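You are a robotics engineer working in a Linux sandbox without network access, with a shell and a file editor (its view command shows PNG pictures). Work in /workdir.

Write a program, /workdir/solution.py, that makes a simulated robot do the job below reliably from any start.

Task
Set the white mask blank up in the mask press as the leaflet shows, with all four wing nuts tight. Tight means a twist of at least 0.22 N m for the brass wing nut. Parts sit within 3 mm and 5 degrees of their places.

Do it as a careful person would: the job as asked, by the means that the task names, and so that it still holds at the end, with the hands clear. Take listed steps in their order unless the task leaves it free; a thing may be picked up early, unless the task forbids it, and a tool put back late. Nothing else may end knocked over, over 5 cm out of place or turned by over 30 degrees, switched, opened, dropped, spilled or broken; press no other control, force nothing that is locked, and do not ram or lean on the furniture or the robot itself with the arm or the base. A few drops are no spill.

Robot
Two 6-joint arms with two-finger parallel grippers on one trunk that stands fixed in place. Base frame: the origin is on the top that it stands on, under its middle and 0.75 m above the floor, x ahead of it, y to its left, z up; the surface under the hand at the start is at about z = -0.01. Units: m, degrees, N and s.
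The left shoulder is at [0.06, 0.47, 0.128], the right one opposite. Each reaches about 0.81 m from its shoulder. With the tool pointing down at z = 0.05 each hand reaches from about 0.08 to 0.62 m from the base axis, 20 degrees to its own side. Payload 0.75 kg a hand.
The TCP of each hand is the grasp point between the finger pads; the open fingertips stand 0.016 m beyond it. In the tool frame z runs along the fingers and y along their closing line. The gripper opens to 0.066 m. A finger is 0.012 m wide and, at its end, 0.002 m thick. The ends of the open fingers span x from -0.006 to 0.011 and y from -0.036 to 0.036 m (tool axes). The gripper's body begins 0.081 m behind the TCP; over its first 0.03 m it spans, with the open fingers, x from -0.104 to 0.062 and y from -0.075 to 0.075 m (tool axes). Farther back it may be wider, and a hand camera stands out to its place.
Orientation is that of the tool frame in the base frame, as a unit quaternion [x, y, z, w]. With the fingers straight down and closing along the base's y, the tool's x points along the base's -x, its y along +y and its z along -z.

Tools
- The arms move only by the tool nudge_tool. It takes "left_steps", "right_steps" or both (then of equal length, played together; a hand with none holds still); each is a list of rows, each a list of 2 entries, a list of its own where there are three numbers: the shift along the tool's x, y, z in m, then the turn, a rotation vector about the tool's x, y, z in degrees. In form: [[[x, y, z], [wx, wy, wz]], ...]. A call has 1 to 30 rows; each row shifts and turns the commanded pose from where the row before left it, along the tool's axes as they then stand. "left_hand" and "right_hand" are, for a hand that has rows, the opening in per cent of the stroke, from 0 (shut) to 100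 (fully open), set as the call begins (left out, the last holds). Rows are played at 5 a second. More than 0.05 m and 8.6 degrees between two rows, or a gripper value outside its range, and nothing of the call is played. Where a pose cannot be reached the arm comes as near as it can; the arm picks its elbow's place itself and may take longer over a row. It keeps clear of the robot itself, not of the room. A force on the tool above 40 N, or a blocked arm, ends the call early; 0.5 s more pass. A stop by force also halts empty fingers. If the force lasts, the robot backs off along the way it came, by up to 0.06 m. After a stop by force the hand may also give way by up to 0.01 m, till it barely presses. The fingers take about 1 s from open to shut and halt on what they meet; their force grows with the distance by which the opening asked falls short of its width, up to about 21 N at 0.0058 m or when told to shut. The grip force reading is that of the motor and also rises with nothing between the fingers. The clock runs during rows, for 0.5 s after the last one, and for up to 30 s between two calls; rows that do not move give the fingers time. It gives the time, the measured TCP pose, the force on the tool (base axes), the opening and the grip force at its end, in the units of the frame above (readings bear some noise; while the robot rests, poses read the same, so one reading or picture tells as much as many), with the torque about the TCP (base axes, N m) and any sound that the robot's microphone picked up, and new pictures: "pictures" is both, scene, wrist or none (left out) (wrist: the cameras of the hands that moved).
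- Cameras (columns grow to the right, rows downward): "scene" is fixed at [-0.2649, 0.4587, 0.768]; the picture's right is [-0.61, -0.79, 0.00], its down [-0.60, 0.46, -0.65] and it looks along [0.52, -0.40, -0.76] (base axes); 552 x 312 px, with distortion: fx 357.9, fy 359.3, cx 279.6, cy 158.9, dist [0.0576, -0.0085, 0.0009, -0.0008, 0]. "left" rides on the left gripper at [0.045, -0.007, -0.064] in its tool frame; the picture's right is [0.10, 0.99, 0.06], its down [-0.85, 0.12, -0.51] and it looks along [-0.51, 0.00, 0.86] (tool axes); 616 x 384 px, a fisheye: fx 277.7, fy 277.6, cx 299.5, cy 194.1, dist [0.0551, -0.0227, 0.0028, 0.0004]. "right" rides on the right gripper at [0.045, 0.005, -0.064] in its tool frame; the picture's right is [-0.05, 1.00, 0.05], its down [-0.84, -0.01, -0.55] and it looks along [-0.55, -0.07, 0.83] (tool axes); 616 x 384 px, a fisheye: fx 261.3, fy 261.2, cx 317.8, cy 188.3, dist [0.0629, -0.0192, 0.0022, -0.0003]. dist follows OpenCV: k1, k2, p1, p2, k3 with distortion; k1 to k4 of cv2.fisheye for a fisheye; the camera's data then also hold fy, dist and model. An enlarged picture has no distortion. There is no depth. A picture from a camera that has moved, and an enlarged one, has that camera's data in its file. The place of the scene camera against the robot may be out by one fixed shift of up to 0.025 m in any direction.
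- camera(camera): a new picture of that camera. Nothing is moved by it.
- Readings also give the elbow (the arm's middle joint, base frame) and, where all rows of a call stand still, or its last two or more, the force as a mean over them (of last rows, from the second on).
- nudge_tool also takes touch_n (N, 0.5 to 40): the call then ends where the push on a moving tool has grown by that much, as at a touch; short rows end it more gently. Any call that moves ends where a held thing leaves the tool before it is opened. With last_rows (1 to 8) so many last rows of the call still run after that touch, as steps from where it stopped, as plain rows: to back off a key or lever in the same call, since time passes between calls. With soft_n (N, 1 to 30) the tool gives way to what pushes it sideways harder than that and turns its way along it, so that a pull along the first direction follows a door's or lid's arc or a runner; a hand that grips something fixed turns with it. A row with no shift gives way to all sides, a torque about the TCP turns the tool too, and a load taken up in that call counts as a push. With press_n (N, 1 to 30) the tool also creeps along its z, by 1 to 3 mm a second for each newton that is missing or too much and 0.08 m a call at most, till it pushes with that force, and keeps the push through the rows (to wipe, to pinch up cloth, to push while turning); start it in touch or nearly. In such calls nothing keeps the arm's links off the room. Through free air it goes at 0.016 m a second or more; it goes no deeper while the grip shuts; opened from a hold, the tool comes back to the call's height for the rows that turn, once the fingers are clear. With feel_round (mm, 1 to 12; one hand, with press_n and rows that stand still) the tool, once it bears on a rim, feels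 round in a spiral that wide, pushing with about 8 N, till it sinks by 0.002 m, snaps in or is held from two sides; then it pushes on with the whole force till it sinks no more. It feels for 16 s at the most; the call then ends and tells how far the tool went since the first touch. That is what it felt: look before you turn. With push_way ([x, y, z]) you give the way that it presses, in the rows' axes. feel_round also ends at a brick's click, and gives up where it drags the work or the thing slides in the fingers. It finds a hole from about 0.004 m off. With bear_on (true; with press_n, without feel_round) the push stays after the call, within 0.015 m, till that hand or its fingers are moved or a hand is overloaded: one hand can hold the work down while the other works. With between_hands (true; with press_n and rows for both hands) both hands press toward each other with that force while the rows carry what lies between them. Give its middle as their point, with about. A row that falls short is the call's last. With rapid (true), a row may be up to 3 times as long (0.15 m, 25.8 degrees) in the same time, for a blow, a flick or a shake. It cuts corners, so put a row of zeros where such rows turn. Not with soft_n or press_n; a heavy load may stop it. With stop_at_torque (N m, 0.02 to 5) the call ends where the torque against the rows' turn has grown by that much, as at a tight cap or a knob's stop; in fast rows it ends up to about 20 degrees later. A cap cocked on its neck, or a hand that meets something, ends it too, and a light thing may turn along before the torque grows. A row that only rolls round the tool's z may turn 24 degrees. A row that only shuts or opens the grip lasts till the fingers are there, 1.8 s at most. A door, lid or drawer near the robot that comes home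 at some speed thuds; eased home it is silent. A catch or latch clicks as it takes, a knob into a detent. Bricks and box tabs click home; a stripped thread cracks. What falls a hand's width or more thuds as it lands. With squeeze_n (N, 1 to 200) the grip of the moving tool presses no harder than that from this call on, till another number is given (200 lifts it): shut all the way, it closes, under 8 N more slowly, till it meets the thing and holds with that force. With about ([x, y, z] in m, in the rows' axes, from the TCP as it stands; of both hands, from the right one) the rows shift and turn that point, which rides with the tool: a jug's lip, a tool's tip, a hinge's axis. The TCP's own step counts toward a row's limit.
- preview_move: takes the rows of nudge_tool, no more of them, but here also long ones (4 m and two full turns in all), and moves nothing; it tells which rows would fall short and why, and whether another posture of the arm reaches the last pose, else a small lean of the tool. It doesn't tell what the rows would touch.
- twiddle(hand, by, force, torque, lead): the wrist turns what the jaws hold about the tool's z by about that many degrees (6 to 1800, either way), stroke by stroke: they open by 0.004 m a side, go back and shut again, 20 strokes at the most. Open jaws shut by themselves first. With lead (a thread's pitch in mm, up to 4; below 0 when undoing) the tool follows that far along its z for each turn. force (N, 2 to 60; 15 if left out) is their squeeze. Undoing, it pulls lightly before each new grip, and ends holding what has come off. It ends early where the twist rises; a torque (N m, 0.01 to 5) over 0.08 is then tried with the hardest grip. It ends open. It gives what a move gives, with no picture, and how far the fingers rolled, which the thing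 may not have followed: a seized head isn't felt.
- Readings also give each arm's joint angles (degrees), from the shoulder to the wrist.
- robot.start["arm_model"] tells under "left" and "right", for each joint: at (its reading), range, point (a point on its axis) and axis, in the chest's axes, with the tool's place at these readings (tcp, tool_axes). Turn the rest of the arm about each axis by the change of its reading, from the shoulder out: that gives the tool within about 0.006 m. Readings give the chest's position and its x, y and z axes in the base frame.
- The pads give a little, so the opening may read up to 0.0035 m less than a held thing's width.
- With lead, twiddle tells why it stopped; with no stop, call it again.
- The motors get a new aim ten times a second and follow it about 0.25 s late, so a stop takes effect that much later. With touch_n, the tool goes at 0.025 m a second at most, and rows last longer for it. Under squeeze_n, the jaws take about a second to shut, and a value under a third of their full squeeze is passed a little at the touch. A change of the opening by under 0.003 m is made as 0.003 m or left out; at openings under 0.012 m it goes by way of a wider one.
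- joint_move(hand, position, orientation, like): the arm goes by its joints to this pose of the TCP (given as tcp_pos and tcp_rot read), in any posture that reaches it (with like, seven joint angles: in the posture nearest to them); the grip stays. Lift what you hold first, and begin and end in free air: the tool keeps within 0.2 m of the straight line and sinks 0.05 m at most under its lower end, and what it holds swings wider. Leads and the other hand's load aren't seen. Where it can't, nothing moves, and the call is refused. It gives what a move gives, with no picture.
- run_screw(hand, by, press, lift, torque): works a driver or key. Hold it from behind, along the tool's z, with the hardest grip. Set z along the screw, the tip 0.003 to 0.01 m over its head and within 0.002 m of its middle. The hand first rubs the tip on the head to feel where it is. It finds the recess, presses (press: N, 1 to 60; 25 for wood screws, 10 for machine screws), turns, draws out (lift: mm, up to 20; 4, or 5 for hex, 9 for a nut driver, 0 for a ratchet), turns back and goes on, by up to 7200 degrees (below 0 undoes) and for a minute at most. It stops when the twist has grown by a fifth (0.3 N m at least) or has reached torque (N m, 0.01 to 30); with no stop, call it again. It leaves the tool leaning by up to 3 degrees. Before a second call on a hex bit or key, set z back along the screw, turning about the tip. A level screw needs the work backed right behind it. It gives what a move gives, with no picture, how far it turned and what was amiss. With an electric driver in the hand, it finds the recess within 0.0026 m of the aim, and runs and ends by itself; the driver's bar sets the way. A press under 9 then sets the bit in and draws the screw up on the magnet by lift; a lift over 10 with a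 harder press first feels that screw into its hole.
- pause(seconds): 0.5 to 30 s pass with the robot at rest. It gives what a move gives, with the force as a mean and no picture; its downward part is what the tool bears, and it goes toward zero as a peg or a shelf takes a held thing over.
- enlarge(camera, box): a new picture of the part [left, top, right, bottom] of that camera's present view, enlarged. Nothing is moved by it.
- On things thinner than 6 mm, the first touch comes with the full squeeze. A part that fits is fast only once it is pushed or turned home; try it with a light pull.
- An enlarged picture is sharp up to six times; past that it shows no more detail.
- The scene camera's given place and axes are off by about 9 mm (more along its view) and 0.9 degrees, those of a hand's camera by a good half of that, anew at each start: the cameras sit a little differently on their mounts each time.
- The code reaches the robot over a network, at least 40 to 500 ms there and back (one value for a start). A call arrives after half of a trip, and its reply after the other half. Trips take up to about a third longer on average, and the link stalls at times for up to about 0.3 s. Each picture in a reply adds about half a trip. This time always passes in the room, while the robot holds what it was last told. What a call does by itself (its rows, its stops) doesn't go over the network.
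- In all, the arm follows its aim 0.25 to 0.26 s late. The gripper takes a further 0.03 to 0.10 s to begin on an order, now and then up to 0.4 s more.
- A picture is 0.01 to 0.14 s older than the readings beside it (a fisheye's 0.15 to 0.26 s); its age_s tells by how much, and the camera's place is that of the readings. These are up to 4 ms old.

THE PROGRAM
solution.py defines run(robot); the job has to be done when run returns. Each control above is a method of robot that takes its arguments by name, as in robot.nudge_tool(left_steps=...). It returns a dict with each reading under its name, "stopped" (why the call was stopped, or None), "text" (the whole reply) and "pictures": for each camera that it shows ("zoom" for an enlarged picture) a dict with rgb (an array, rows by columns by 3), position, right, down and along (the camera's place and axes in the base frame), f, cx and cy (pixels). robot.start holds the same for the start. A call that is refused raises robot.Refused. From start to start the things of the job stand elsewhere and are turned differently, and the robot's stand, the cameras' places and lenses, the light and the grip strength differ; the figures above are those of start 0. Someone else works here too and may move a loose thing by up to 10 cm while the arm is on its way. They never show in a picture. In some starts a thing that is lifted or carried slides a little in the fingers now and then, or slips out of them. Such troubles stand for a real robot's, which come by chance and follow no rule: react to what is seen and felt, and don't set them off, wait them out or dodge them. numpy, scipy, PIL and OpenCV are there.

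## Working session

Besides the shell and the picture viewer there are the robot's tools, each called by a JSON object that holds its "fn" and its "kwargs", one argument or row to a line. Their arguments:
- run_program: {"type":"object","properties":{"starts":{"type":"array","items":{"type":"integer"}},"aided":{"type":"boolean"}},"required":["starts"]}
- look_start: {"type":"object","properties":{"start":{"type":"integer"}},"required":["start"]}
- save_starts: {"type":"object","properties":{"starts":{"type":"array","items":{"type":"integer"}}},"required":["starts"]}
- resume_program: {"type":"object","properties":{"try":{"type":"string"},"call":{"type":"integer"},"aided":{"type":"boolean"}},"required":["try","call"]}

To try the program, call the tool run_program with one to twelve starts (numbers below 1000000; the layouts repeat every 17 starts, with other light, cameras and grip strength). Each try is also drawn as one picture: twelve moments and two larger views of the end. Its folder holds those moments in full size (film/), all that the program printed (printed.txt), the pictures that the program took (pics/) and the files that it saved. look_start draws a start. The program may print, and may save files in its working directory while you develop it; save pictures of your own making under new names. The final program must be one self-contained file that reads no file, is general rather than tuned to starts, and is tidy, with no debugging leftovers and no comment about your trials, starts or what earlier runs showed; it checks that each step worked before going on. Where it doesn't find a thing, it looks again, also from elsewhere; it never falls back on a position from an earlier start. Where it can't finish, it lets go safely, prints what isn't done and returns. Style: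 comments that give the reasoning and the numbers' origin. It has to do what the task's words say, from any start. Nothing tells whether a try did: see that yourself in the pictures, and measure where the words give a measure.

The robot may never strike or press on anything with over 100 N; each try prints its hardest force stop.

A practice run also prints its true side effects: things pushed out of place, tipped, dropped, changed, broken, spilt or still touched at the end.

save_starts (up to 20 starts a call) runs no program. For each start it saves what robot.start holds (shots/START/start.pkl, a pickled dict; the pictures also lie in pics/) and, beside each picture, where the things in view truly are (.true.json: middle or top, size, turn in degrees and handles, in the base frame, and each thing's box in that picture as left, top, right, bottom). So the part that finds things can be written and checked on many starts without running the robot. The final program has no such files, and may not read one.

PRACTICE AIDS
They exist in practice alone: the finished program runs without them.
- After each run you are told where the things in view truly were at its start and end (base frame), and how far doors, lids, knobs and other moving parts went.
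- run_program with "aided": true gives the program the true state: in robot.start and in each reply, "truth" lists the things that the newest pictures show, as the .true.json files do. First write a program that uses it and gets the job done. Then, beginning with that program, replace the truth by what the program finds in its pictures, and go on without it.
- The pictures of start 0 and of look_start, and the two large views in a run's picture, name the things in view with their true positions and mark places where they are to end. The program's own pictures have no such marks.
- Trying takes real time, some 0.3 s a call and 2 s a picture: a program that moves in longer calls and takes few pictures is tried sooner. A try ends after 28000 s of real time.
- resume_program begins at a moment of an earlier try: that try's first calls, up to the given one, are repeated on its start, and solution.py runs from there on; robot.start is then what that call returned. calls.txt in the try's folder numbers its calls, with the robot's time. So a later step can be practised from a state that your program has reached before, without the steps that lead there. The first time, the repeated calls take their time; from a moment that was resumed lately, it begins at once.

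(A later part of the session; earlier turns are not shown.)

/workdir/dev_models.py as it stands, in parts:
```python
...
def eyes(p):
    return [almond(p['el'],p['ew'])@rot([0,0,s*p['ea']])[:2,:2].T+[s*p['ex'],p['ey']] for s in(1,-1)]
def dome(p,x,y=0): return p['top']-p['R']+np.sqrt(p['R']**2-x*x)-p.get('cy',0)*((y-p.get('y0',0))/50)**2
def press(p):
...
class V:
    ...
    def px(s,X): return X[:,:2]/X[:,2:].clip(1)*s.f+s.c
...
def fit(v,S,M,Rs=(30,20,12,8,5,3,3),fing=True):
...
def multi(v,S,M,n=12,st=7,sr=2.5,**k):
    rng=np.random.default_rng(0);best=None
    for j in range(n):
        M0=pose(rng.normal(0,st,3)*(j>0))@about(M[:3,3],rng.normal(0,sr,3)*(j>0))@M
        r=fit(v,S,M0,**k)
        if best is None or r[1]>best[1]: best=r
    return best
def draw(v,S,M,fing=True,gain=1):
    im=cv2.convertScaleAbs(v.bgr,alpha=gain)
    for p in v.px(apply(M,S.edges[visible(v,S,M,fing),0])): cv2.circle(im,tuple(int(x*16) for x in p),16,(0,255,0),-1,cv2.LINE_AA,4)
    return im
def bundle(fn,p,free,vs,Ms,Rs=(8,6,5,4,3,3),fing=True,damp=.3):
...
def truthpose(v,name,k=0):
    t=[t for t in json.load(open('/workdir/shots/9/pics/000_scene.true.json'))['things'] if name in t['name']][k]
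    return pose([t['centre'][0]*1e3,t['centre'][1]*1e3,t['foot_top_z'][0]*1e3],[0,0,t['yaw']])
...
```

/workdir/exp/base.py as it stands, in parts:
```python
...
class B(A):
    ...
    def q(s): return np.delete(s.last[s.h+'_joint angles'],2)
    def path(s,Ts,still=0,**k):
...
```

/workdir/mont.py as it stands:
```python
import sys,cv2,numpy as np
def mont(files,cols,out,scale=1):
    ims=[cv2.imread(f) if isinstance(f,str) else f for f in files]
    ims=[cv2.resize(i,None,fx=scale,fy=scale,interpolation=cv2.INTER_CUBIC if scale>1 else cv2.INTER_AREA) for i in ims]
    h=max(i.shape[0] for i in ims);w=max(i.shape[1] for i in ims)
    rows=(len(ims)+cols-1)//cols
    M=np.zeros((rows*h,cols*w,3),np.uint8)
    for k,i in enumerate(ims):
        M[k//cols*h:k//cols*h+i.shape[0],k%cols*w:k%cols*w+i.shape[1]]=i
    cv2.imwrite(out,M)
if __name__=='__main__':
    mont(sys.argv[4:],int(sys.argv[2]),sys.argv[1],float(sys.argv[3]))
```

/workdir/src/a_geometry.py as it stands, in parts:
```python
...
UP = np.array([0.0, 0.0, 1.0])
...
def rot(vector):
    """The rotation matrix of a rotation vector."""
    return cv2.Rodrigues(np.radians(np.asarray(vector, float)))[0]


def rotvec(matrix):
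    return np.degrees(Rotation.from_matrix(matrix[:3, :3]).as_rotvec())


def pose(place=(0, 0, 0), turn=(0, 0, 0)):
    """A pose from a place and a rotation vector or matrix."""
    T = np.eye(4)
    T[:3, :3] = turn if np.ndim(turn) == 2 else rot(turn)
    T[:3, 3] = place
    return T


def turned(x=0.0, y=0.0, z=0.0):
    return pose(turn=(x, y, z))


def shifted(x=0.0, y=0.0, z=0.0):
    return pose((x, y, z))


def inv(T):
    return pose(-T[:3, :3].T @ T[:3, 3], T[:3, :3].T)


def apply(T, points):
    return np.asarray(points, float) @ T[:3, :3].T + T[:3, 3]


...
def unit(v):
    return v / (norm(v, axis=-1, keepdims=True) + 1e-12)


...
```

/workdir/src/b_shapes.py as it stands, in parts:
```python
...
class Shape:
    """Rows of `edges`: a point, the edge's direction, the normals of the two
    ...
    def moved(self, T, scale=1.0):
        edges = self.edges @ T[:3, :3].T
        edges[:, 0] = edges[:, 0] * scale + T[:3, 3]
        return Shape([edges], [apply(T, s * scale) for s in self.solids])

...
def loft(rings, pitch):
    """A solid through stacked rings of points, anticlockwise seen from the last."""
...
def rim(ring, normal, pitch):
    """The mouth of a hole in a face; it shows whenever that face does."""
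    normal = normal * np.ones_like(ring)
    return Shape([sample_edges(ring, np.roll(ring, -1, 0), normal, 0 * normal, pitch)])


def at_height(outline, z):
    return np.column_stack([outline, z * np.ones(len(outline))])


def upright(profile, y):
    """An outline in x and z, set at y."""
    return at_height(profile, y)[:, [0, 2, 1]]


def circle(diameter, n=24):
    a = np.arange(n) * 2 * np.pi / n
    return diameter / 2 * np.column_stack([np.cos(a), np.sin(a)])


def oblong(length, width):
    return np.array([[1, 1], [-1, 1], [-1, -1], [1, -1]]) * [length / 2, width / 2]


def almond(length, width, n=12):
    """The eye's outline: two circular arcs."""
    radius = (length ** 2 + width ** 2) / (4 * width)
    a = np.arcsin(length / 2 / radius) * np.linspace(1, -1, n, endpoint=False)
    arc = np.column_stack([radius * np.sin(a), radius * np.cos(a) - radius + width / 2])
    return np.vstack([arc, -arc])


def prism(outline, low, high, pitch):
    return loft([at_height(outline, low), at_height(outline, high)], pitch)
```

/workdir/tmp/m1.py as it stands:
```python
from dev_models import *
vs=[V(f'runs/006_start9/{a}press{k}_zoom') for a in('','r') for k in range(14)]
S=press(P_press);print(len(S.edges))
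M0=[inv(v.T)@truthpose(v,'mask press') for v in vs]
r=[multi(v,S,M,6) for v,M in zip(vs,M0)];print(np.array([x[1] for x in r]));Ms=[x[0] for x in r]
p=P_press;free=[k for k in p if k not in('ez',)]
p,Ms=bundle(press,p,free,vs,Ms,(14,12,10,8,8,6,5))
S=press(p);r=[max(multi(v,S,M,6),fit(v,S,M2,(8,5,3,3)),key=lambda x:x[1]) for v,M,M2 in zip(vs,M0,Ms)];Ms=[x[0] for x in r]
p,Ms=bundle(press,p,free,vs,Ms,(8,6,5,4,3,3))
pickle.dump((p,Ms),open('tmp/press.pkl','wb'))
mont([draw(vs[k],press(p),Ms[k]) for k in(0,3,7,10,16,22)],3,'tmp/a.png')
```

View /workdir/tmp/a.png

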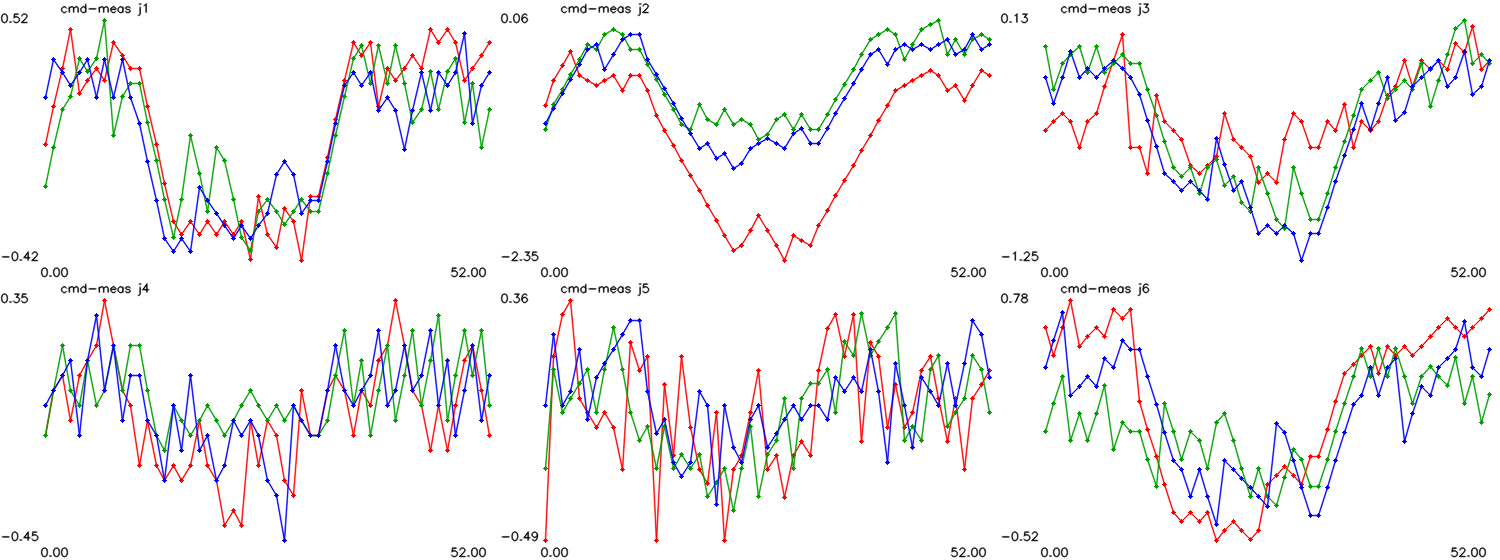

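```bash
cd /workdir; echo $PYTHONPATH; cat > py <<'E'
#!/bin/bash
PYTHONPATH=/workdir:$PYTHONPATH OMP_NUM_THREADS=1 OPENBLAS_NUM_THREADS=1 exec python3 "$@"
E
chmod +x py; time ./py tmp/m1.py
```

```text
2813
[0.39 0.33 0.32 0.27 0.35 0.28 0.38 0.42 0.35 0.42 0.48 0.44 0.41 0.46 0.45 0.43 0.35 0.39 0.33 0.36 0.37 0.42 0.4  0.42 0.43 0.36 0.41 0.42]
[0.82 0.82 0.81 0.82 0.81 0.33 0.82 0.76 0.8  0.78 0.82 0.79 0.83 0.85 0.86 0.83 0.79 0.79 0.79 0.78 0.76 0.82 0.83 0.82 0.82 0.8  0.81 0.82]
{'W': 174.73, 'H': 15.65, 'dx': 90.43, 'dy0': -51.46, 'dy1': 51.45, 'top': 54.26, 'R': 142.63, 'el': 41.83, 'ew': 19.45, 'ea': 10.02, 'ex': 37.14, 'ey': -3.86, 'ez': 0.0, 'sx': 76.17, 'sy': 68.53, 'sd': 6.75, 'td': 5.87, 'sz': 107.6, 'ch': 0.36, 'hz': 21.77, 'hd': 14.28}
[0.86 0.85 0.84 0.85 0.84 0.83 0.86 0.78 0.83 0.82 0.86 0.83 0.87 0.87 0.89 0.85 0.83 0.85 0.84 0.82 0.79 0.87 0.87 0.86 0.86 0.83 0.85 0.86]
{'W': 174.71, 'H': 15.55, 'dx': 90.45, 'dy0': -51.46, 'dy1': 51.48, 'top': 54.23, 'R': 142.45, 'el': 41.82, 'ew': 19.45, 'ea': 10.01, 'ex': 37.13, 'ey': -3.84, 'ez': 0.0, 'sx': 76.14, 'sy': 68.48, 'sd': 7.14, 'td': 5.79, 'sz': 107.64, 'ch': 1.56, 'hz': 21.98, 'hd': 14.44}
real	0m16.768s
user	0m16.410s
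sys	0m0.240s
```

View /workdir/tmp/a.png

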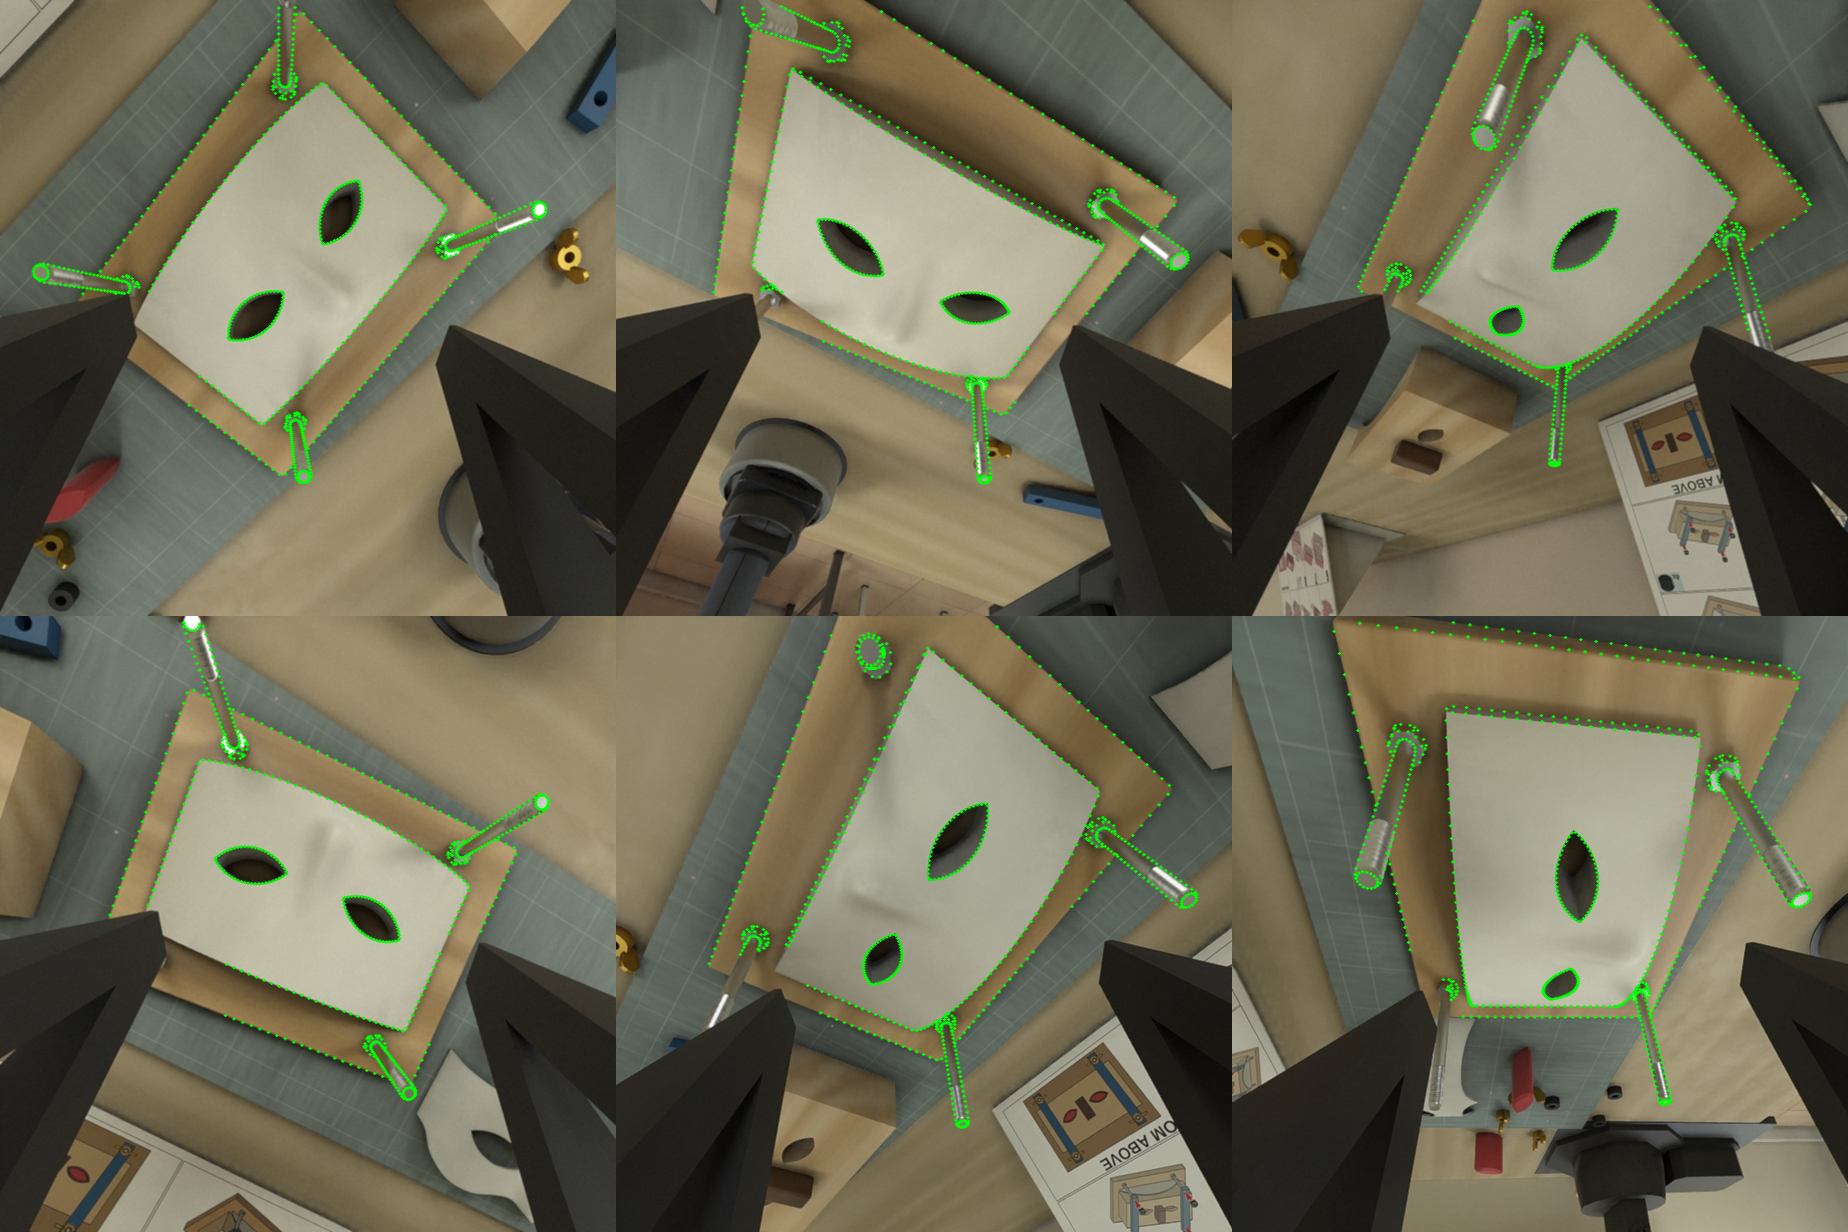

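```bash
cd /workdir; cat >> dev_models.py <<'E'
def frames(q,side):
    S=np.array([60,-470*side,128.])
    A=rot([0,0,side*q[0]]);E=S+A@rot([0,q[1]+11.23,0])[:,2]*305.85
    F=A@rot([0,q[1]+q[2]-90,0]);W=E+F[:,0]*300
    G=F@rot([side*q[3],0,0]);H=G@rot([0,q[4],0]);R=H@rot([side*q[5],0,0])@rot([0,90,0])
    return pose(W+R[:,2]*199.74,R),np.array([S,S,E,W,W,W]),np.array([side*UP,A[:,1],A[:,1],side*F[:,0],G[:,1],side*H[:,0]])
def grav(q,side):
    T,P,A=frames(q,side)
    ms=[(.8,P[1]+.68*(P[2]-P[1])),(.74,P[2]+.6*(P[3]-P[2])),(.9,apply(T,[-8,0,-100]))]
    tau=np.zeros(6)
    for k,(m,c) in enumerate(ms):
        for j in range((2,3,6)[k]): tau[j]+=np.cross(c-P[j],[0,0,-9.81e-3*m])@A[j]
    return tau
E
cat > tmp/m2.py <<'E'
from dev_models import *
vs=[V(f'runs/006_start9/{a}press{k}_zoom') for a in('','r') for k in range(14)]
p,Ms=pickle.load(open('tmp/press.pkl','rb'))
P0=truthpose(None,'mask press')@shifted(z=1)
for k,(v,M) in enumerate(zip(vs,Ms)):
    M=M.copy();M[:3,3]*=.985
    Tt=P0@inv(M)@inv(v.T)@v.tool
    if k%14<8: print(v.q,Tt[:3,3]-v.tool[:3,3],rotvec(Tt@inv(v.tool)),rotvec(inv(v.tool)@Tt))
def run(flex,back,show=False):
    def res(x,pr=True):
        P=P0@pose(x[:3],x[3:6]);s=.985+x[6]*.01;out=[]
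        for k,(v,M) in enumerate(zip(vs,Ms)):
            y=x[7+24*(k//14):][:24];side=(-1,1)[k//14];g=grav(v.q,side)
            dq=y[:6]+flex*y[6:12]*g+back*y[12:18]*np.tanh(g/.03)
            T=frames(v.q+dq,side)[0]@inv(frames(v.q,side)[0])@v.T@pose(y[18:21],y[21:24])
            M=M.copy();M[:3,3]*=s
            D=inv(P)@T@M;out.append(np.r_[apply(D,[0,0,50])-[0,0,50],rotvec(D)*3])
        if not pr: return np.array(out)/[1,1,1,3,3,3]
        return np.r_[np.ravel(out),x[:6]*[.5,.5,.5,5,5,.5],x[6:]*.05]
    r=least_squares(res,np.zeros(55));e=res(r.x,False);print(flex,back,e.std(0),r.x[:7]);print(r.x[7:].reshape(2,-1))
    if show: print(e)
run(0,0);run(1,0);run(1,1)
E
./py tmp/m2.py
```

```text
[  72.9    4.8   91.8  -11.1   59.1 -155.5] [ -6.21  -0.08 -10.03] [-1.75  2.31  3.09] [-1.22 -0.08 -4.06]
[  79.6   11.7   82.6  -22.9   70.7 -123.4] [ -6.54  -1.81 -10.71] [-2.25  1.77  3.1 ] [-1.12 -0.59 -4.03]
[  64.    43.4   26.4   -0.1  111.6 -118.1] [-10.15  -2.73  -8.  ] [-1.02  0.73  3.36] [-1.08 -0.77 -3.33]
[ 63.7  37.2  39.6  -0.1 105.5 -93.6] [-8.1  -6.05 -7.93] [-1.06  0.52  3.43] [-0.78 -1.02 -3.39]
[ 49.9  22.9  69.6  19.4  86.7 -82.4] [ -5.23 -10.46  -4.3 ] [-0.27  1.14  3.49] [-0.51 -1.08 -3.49]
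[ 52.8   9.2  88.9  16.6  71.9 -56.8] [ -0.65 -11.32  -4.35] [-0.67  1.37  3.53] [-0.08 -1.1  -3.69]
[ 66.2  23.3  60.9   0.2  97.  -14.4] [ 1.97 -7.27 -8.03] [-0.88  0.16  3.52] [ 0.37 -0.87 -3.5 ]
[72.7  1.3 98.5 -6.4 63.  19.6] [ 5.98 -6.98 -4.93] [-1.32  1.19  3.61] [ 0.51 -0.38 -3.97]
[ 62.3   4.7  91.8  10.7  58.7 156.1] [-5.62  6.12 -6.06] [-1.02 -3.16  2.23] [-1.92 -0.62 -3.46]
[ 55.9  11.1  83.5  23.1  70.2 123.1] [-6.81  3.12 -8.09] [-0.67 -3.17  2.08] [-1.57 -1.65 -3.11]
[ 71.5  42.2  28.7   0.1 110.6 118.3] [-5.87  1.12 -7.67] [-0.35 -2.47  1.76] [-1.58 -1.99 -1.69]
[ 71.9  36.6  40.7   0.  105.1  93.5] [-4.26 -0.43 -7.02] [-0.14 -2.44  2.  ] [-0.77 -2.4  -1.9 ]
[ 85.6  21.7  71.5 -19.5  85.9  82.7] [-0.94  0.23 -4.77] [-0.24 -2.28  2.58] [-0.46 -2.34 -2.49]
[ 82.2   9.   89.4 -16.7  71.9  56.3] [ 0.81  0.73 -4.39] [-0.23 -2.4   2.78] [ 0.43 -2.06 -3.02]
[68.5 23.2 61.1  0.1 96.9 13.6] [ 2.2  -1.01 -6.67] [-0.04 -2.02  2.19] [ 1.71 -1.13 -2.15]
[ 62.    1.   99.2   6.8  62.7 -20.7] [ 3.49  1.81 -6.76] [-0.41 -2.47  2.67] [ 1.54  0.01 -3.32]
0 0 [0.16 0.16 0.2  0.07 0.04 0.04] [ 0.81  1.91  1.2  -0.01  0.08  0.43  2.94]
[[-0.16  0.04 -0.5   0.75  0.09 -0.41  0.   -0.   -0.    0.   -0.   -0.    0.    0.    0.    0.   -0.   -0.   -1.42  3.02  3.98 -0.32  2.77 -3.26]
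 [ 0.77  0.14 -0.13 -2.05 -0.47 -1.64  0.   -0.    0.    0.   -0.   -0.   -0.    0.    0.   -0.   -0.    0.   -5.52 -1.65 -4.22 -0.21  0.49 -0.16]]
1 0 [0.15 0.15 0.19 0.06 0.05 0.03] [ 0.53  1.36  0.97 -0.02  0.09  0.43  2.69]
[[-0.12  0.04  1.08  0.76  0.    0.1   0.   -0.02 -0.34  0.15  0.19  0.18 -0.   -0.   -0.   -0.    0.    0.   -1.04  2.74  4.8  -0.31  2.47 -2.87]
 [ 0.84  0.01 -0.45 -2.06 -0.48 -1.47 -0.    0.02  0.09  0.07 -0.08  0.85 -0.    0.   -0.   -0.    0.   -0.   -5.6  -1.95 -3.37 -0.2   0.55 -0.23]]
1 1 [0.15 0.14 0.19 0.06 0.05 0.03] [ 0.5   1.41  0.98 -0.02  0.09  0.43  2.68]
[[-0.13 -0.    0.41  0.76  0.01  0.22  0.   -0.01 -0.28  0.22  0.2   0.    0.   -0.    0.41 -0.02 -0.01  0.09 -0.95  2.72  4.82 -0.31  2.4  -2.77]
 [ 0.84  0.03 -0.12 -2.06 -0.48 -1.26 -0.    0.01  0.03  0.16 -0.12  0.01 -0.    0.03 -0.12 -0.02  0.02  0.27 -5.8  -1.89 -3.38 -0.19  0.67 -0.4 ]]
```

```bash
cd /workdir; ./py - <<'E'
import json,numpy as np
from scipy.optimize import linprog
D=[]
for s in range(17):
    d={}
    for c in('scene','left','right'):
        for t in json.load(open(f'shots/{s}/pics/000_{c}.true.json'))['things']: d[t['name']]=t['size']
    D.append(d)
names=[n for n in D[0] if 'board' not in n and 'leaf' not in n]
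A=np.array([np.concatenate([d[n] for n in names]) for d in D])*1e3
big=A.mean(0)>80;sc=(A[:,big]).sum(1);sc=sc/sc.mean()*A[:,0].mean()/224;print(sc.round(3))
lo=((A-.5)/sc[:,None]).max(0);hi=((A+.5)/sc[:,None]).min(0)
for k,n in enumerate(names): print(n,((lo+hi)/2)[3*k:3*k+3].round(2),(hi-lo)[3*k:3*k+3].round(2))
import glob
for s in range(17):
    o={}
    for f in glob.glob(f'shots/{s}/pics/*.true.json'):
        for t in json.load(open(f))['things']:
            if t['name'] not in names and 'board' not in t['name']: o[t['name']]=(t['centre'],t['yaw'])
    print(s,o)
E
cat >> dev_models.py <<'E'
def block(p):
    return loft([at_height(almond(l,w),z) for l,w,z in((p['l0'],p['w0'],0),(p['l'],p['w'],p['c0']),(p['l'],p['w'],51.2-p['c1']),(p['l1'],p['w1'],51.2))],1.5)
P_block=dict(l=39.5,w=17.9,l0=35,w0=14.5,l1=35,w1=14.5,c0=2.5,c1=2.5)
def collar(p):
    return prism(circle(18,32),0,p['h'],1.2)+rim(at_height(circle(p['d']),p['h']),UP,1.2)+rim(at_height(circle(p['d']),0),-UP,1.2)
P_collar=dict(h=9.4,d=8.4)
def bar(p):
    S=prism(oblong(p['w'],163.2),0,p['h'],3)
    for s in(1,-1): S+=rim(at_height(circle(p['d'],16)+[0,s*p['y']],p['h']),UP,2)
    return S
P_bar=dict(w=19,h=11.4,d=8.5,y=68.5)
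def mould(p):
    x=np.linspace(-1,1,21)*97.5;prof=np.vstack([[[97.5,p['h']],[-97.5,p['h']]],np.c_[x,np.sqrt(p['R']**2-x*x)-np.sqrt(p['R']**2-97.5**2)]])
    S=loft([upright(prof,y) for y in(p['w']/2,-p['w']/2)],4)
    for e in eyes(p): S+=rim(at_height(e,p['h']),UP,2)
    return S+prism(oblong(p['hx'],p['hy'])+[0,p['hc']],p['h'],p['hz'],3)
P_mould=dict(h=48,w=102.4,R=145,el=42,ew=19.5,ea=10,ex=37.1,ey=-3.8,hx=18,hy=40,hc=0,hz=69.5)
def nut(p):
    S=prism(circle(17.1,32),0,p['h'],1.2)+rim(at_height(circle(p['d']),p['h']),UP,1.2)
    prof=np.array([[p[f'x{k}'],p[f'z{k}']] for k in range(7)])
    W=loft([upright(prof,y) for y in(p['t']/2,-p['t']/2)],1.2)
    return S+W+W.moved(turned(z=180))
P_nut=dict(h=9.5,d=7.6,t=3.6,x0=7.5,z0=2,x1=13.5,z1=5,x2=19.5,z2=13,x3=19.5,z3=18,x4=17,z4=20.3,x5=12.5,z5=19,x6=6.5,z6=9.5)
E
cat > tmp/m3.py <<'E'
from dev_models import *
cal={-1:np.array([-0.16,0.04,-0.5,0.75,0.09,-0.41,-1.42,3.02,3.98,-0.32,2.77,-3.26]),1:np.array([0.77,0.14,-0.13,-2.05,-0.47,-1.64,-5.52,-1.65,-4.22,-0.21,0.49,-0.16])}
def cam(v):
    side=1 if v.d['hand']=='right' else -1;y=cal[side]
    return frames(v.q+y[:6],side)[0]@inv(frames(v.q,side)[0])@v.T@pose(y[6:9],y[9:])
if __name__=='__main__':
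  ims=[]
  for name,tn,k,fn,p,n in(('block','block',0,block,P_block,7),('collar','collar',1,collar,P_collar,5),('bar','bar',0,bar,P_bar,6),('mould','mould',0,mould,P_mould,12),('nut','nut',1,nut,P_nut,9)):
    vs=[V(f'runs/006_start9/{name}{j}_zoom') for j in range(n)];M0=[inv(cam(v))@truthpose(v,tn,k) for v in vs];S=fn(p)
    Ms=[multi(v,S,M,16,4,1,Rs=(45,30,20,12,8,5,4))[0] for v,M in zip(vs,M0)]
    print(name)
    p,Ms=bundle(fn,p,list(p),vs,Ms,(20,16,14,12,10,8,8,6,5),damp=3);S=fn(p)
    Ms=[max(multi(v,S,M,12,3,1,Rs=(45,30,20,12,8,5,4)),fit(v,S,M2,(8,5,3,3)),key=lambda x:x[1])[0] for v,M,M2 in zip(vs,M0,Ms)]
    p,Ms=bundle(fn,p,list(p),vs,Ms,(10,8,6,5,4,3,3))
    pickle.dump((p,Ms),open(f'tmp/{name}.pkl','wb'))
    ims+=[draw(vs[j],fn(p),Ms[j],gain=1.5) for j in dict(block=[2],collar=[0],bar=[],mould=[5],nut=[0,2,6])[name]]
  mont(ims,3,'tmp/a.png')
E
time ./py tmp/m3.py
```

```text
[0.998 1.053 0.982 0.988 1.019 1.042 1.044 0.974 0.986 0.989 0.997 0.983
 1.042 1.018 0.974 0.978 0.992]
mask press [224.13 174.72 110.03] [-0.11  0.27  0.11]
red eye block [39.57 17.86 51.25] [ 0.04  0.09 -0.02]
white mask blank [180.39  89.35  44.39] [0.24 0.29 0.22]
wooden top mould [195.6  102.61  69.75] [0.16 0.06 0.05]
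blue clamp bar [ 18.96 163.37  11.41] [0.06 0.01 0.23]
black collar [18.07 18.07  9.43] [0.18 0.18 0.19]
brass wing nut [39.61 17.06 20.48] [0.03 0.23 0.14]
0 {}
1 {}
2 {'press leaflet': ([0.586, 0.171, 0.125], -84.0)}
3 {'press leaflet': ([0.564, -0.049, 0.124], -99.0)}
4 {}
5 {}
6 {}
7 {}
8 {}
9 {'press leaflet': ([0.549, 0.071, 0.132], -91.0)}
10 {}
11 {}
12 {}
13 {}
14 {}
15 {}
16 {}
block
[0.79 0.68 0.88 0.65 0.72 0.77 0.77]
{'l': 39.69, 'w': 17.94, 'l0': 35.0, 'w0': 14.5, 'l1': 35.19, 'w1': 13.42, 'c0': 1.79, 'c1': 3.16}
[0.82 0.74 0.92 0.79 0.85 0.84 0.83]
{'l': 39.68, 'w': 17.97, 'l0': 35.0, 'w0': 14.5, 'l1': 35.18, 'w1': 13.3, 'c0': 2.31, 'c1': 2.84}
collar
[0.96 0.95 0.95 0.93 0.93]
{'h': 9.48, 'd': 8.53}
[0.96 0.95 0.96 0.94 0.94]
{'h': 9.49, 'd': 8.54}
bar
[0.98 0.96 0.99 0.86 0.97 0.7 ]
{'w': 18.83, 'h': 10.93, 'd': 9.21, 'y': 68.5}
[0.98 0.97 0.99 0.91 0.97 0.72]
{'w': 18.85, 'h': 10.9, 'd': 9.22, 'y': 68.49}
mould
[0.89 0.92 0.79 0.89 0.92 0.83 0.92 0.9  0.73 0.9  0.89 0.83]
{'h': 51.32, 'w': 102.42, 'R': 156.35, 'el': 41.75, 'ew': 19.5, 'ea': 10.04, 'ex': 36.95, 'ey': -3.83, 'hx': 19.32, 'hy': 43.88, 'hc': -0.11, 'hz': 71.09}
[0.9  0.91 0.8  0.91 0.91 0.84 0.93 0.95 0.78 0.9  0.9  0.85]
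{'h': 51.52, 'w': 102.38, 'R': 155.05, 'el': 41.78, 'ew': 19.52, 'ea': 10.04, 'ex': 36.92, 'ey': -3.79, 'hx': 19.21, 'hy': 43.75, 'hc': -0.02, 'hz': 71.36}
nut
[0.68 0.7  0.7  0.72 0.75 0.76 0.74 0.71 0.7 ]
{'h': 9.49, 'd': 8.13, 't': 3.4, 'x0': 8.6, 'z0': 1.88, 'x1': 13.26, 'z1': 3.06, 'x2': 19.7, 'z2': 11.33, 'x3': 19.14, 'z3': 18.04, 'x4': 16.84, 'z4': 20.32, 'x5': 10.86, 'z5': 19.77, 'x6': 6.64, 'z6': 9.48}
[0.7  0.72 0.69 0.73 0.76 0.76 0.75 0.71 0.7 ]
{'h': 9.48, 'd': 8.13, 't': 3.33, 'x0': 8.48, 'z0': 1.84, 'x1': 13.26, 'z1': 3.0, 'x2': 19.71, 'z2': 11.34, 'x3': 19.14, 'z3': 18.0, 'x4': 16.86, 'z4': 20.34, 'x5': 10.68, 'z5': 19.67, 'x6': 6.62, 'z6': 9.36}
real	0m24.181s
user	0m24.004s
sys	0m0.120s
```

View /workdir/tmp/a.png

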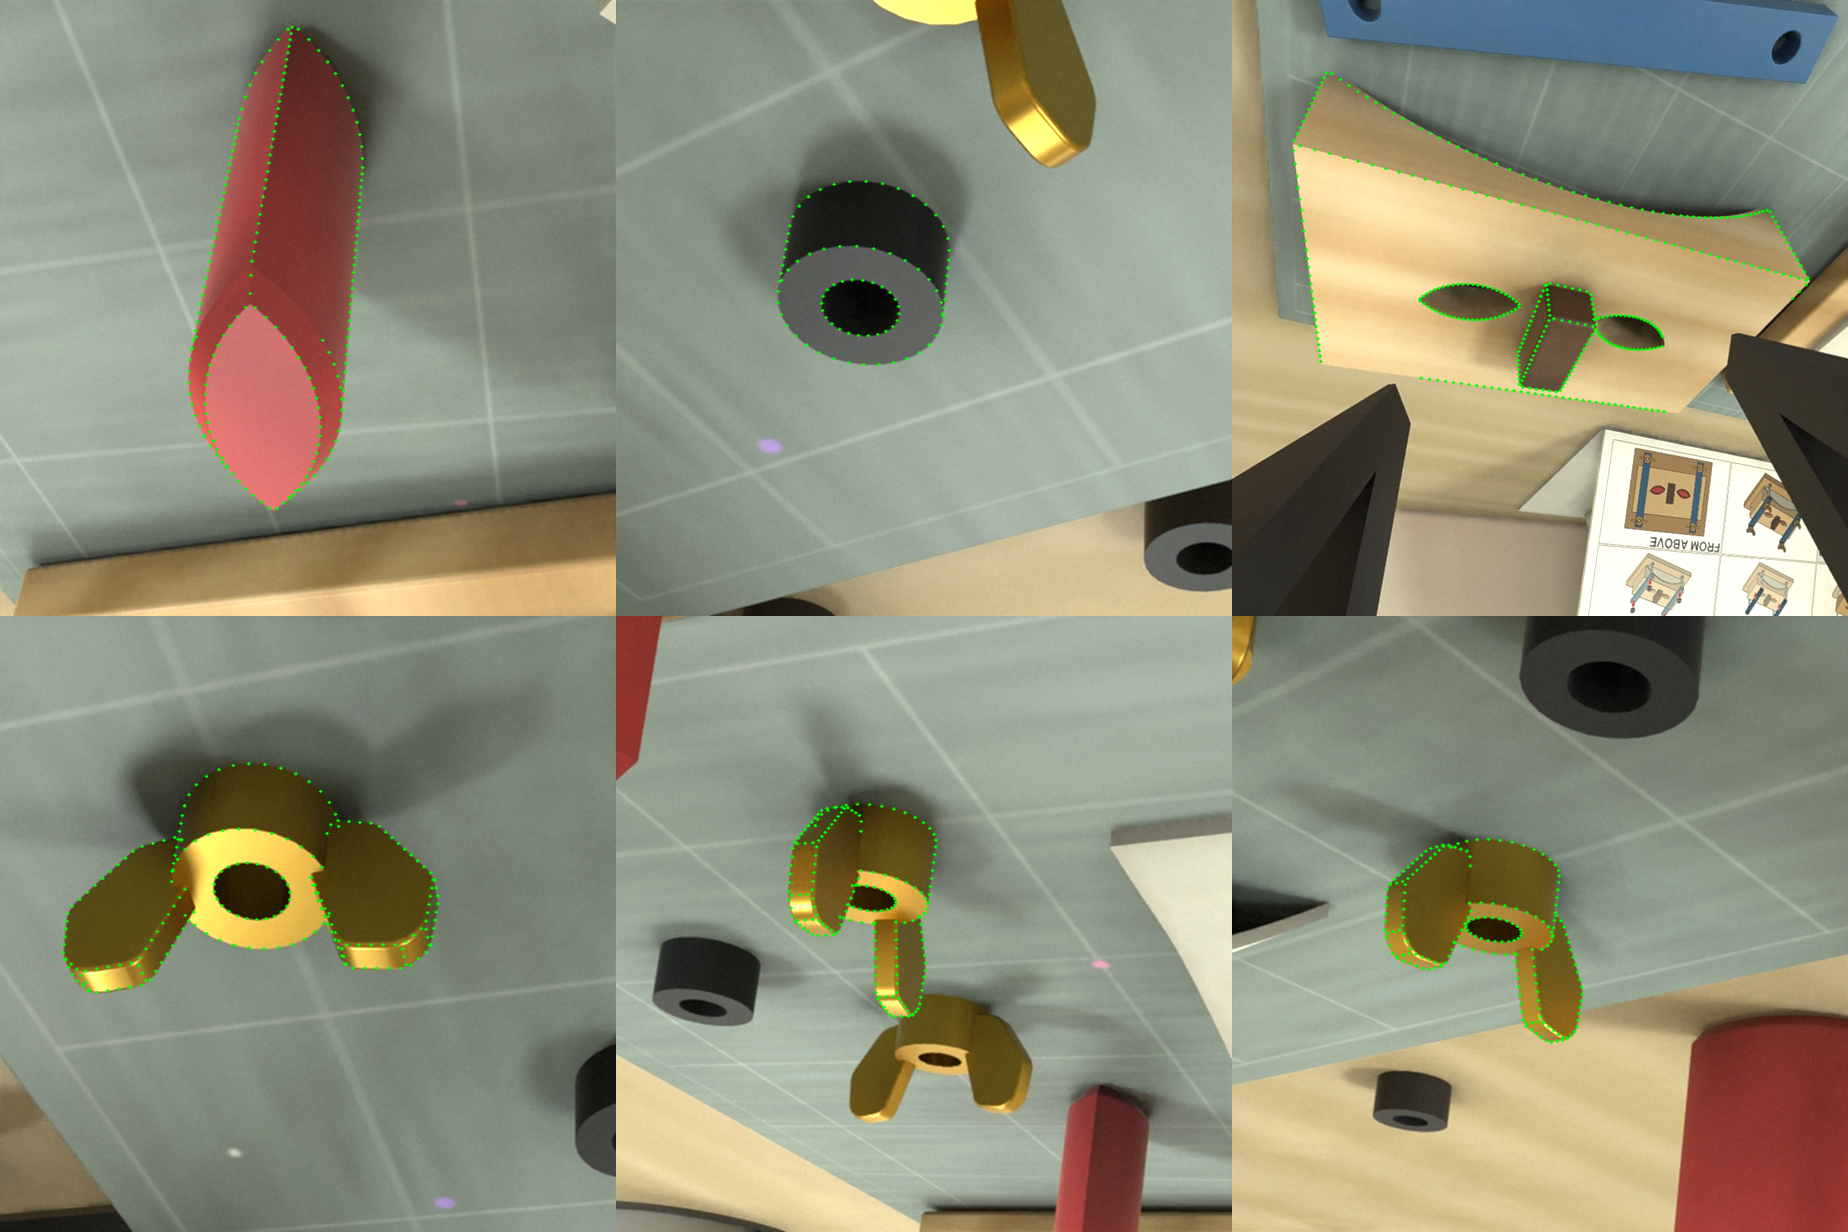

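```bash
cd /workdir; cat > tmp/m4.py <<'E'
from dev_models import *
import sys;sys.path.insert(0,'tmp')
from m3 import cam
E=dict(el=41.8,ew=19.5,ea=10,ex=37,ey=-3.8,R=144.5,top=33)
def eyeshape(p):
    S=Shape()
    for e in eyes(p): S+=rim(at_height(e,dome(p,e[:,0])),unit(np.c_[e[:,0],0*e[:,0],np.sqrt(p['R']**2-e[:,0]**2)]),2)
    return S
vs=[V(f'runs/006_start9/mask{j}_zoom') for j in range(12)];Cs=[cam(v) for v in vs]
S=eyeshape(E);W=truthpose(None,'blank')
r=[multi(v,S,inv(C)@W,10,3,.5,Rs=(20,12,8,5,3)) for v,C in zip(vs,Cs)]
for (M,s),C in zip(r,Cs): D=inv(W)@C@M;print(round(s,2),apply(D,[0,0,28]),rotvec(D))
Ds=[inv(W)@C@M for (M,s),C in zip(r,Cs)]
W=W@pose(np.median([apply(D,[0,0,28])-[0,0,28] for D in Ds],0),[0,0,np.median([rotvec(D)[2] for D in Ds])])
x,y=np.meshgrid(np.arange(-100,100,.125),np.arange(55,-55,-.125));P=np.c_[x.ravel(),y.ravel(),dome(E,x.ravel())]
ims=[]
for v,C in zip(vs,Cs):
    u=v.px(apply(inv(C)@W,P)).astype(np.float32).reshape(*x.shape,2);ims.append(cv2.remap(v.bgr,u[...,0],u[...,1],1))
im=np.median(ims,0).astype(np.uint8)
for a in range(-100,101,10): cv2.line(im,((a+100)*8,0),((a+100)*8,880),(0,0,255),1);cv2.putText(im,str(a),((a+100)*8,12),0,.5,(0,255,255))
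for a in range(-50,51,10): cv2.line(im,(0,(55-a)*8),(1600,(55-a)*8),(0,0,255),1);cv2.putText(im,str(a),(0,(55-a)*8),0,.5,(0,255,255))
cv2.imwrite('tmp/a.png',im);pickle.dump(W,open('tmp/maskW.pkl','wb'))
E
./py tmp/m4.py
```

```text
0.94 [-1.84 -7.12 33.74] [-1.53  0.22  0.3 ]
0.98 [-0.91 -5.69 33.7 ] [ 1.61 -0.19  0.29]
0.99 [ 0.18 -8.78 34.68] [-0.34 -0.59 -0.3 ]
0.91 [-0.09 -6.53 33.54] [-0.36 -0.78  0.11]
0.99 [-1.68 -5.94 33.72] [1.1  0.39 0.19]
0.84 [ 3.24 -3.29 37.15] [ 6.07 -2.96  1.7 ]
0.9 [-0.63 -4.5  34.32] [ 5.31 -1.11  0.57]
0.99 [-1.41 -6.61 33.78] [ 0.38 -0.04  0.19]
0.8 [-2.28 -3.24 33.34] [ 7.23  1.21 -1.01]
0.94 [-2.51 -5.16 34.69] [ 3.58  1.81 -0.2 ]
0.98 [-1.08 -6.28 33.99] [ 1.18 -0.37  0.19]
0.91 [-3.95 -7.54 34.65] [-1.01  0.35  0.41]
```

View /workdir/tmp/a.png

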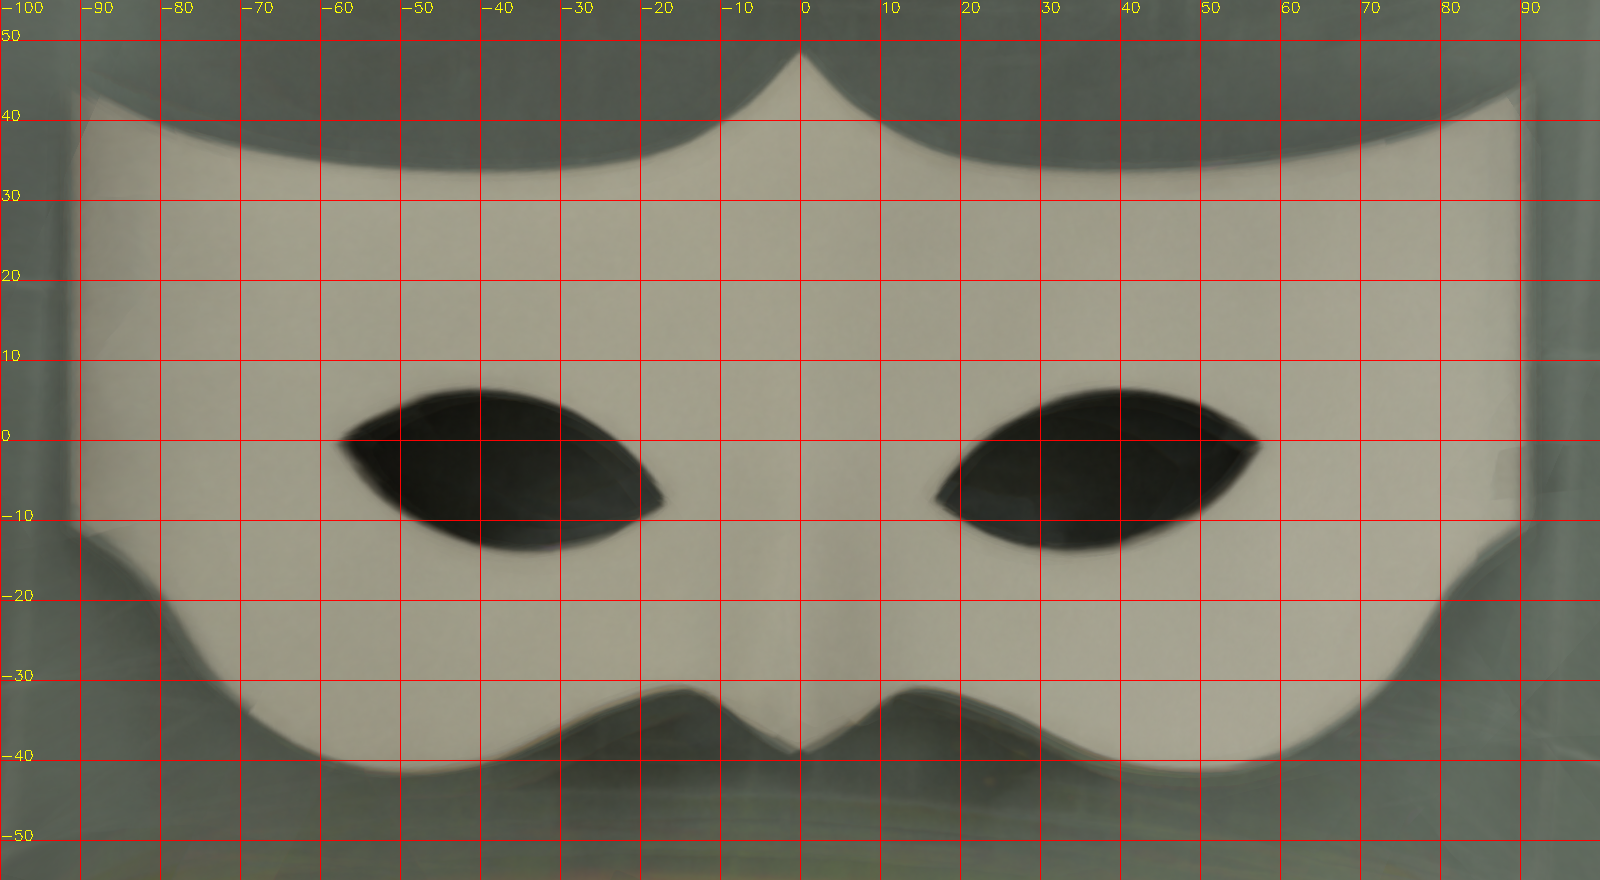

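```bash
cd /workdir; cat > tmp/m5.py <<'E'
from dev_models import *
ims=[]
for w in(100,40):
    v=V(f'runs/006_start9/fing{w}_zoom');im=(255*(v.bgr/255.)**.5).astype(np.uint8);ims.append(im)
for w in(100,20):
    im=cv2.imread(f'runs/006_start9/fing{w}_left.png');ims.append((255*(im/255.)**.5).astype(np.uint8))
mont(ims,2,'tmp/a.png',1.2)
im=cv2.imread('tmp/a.png');cv2.imwrite('tmp/a.png',im[:1200])
E
./py tmp/m5.py
```

```text
(no output)
```

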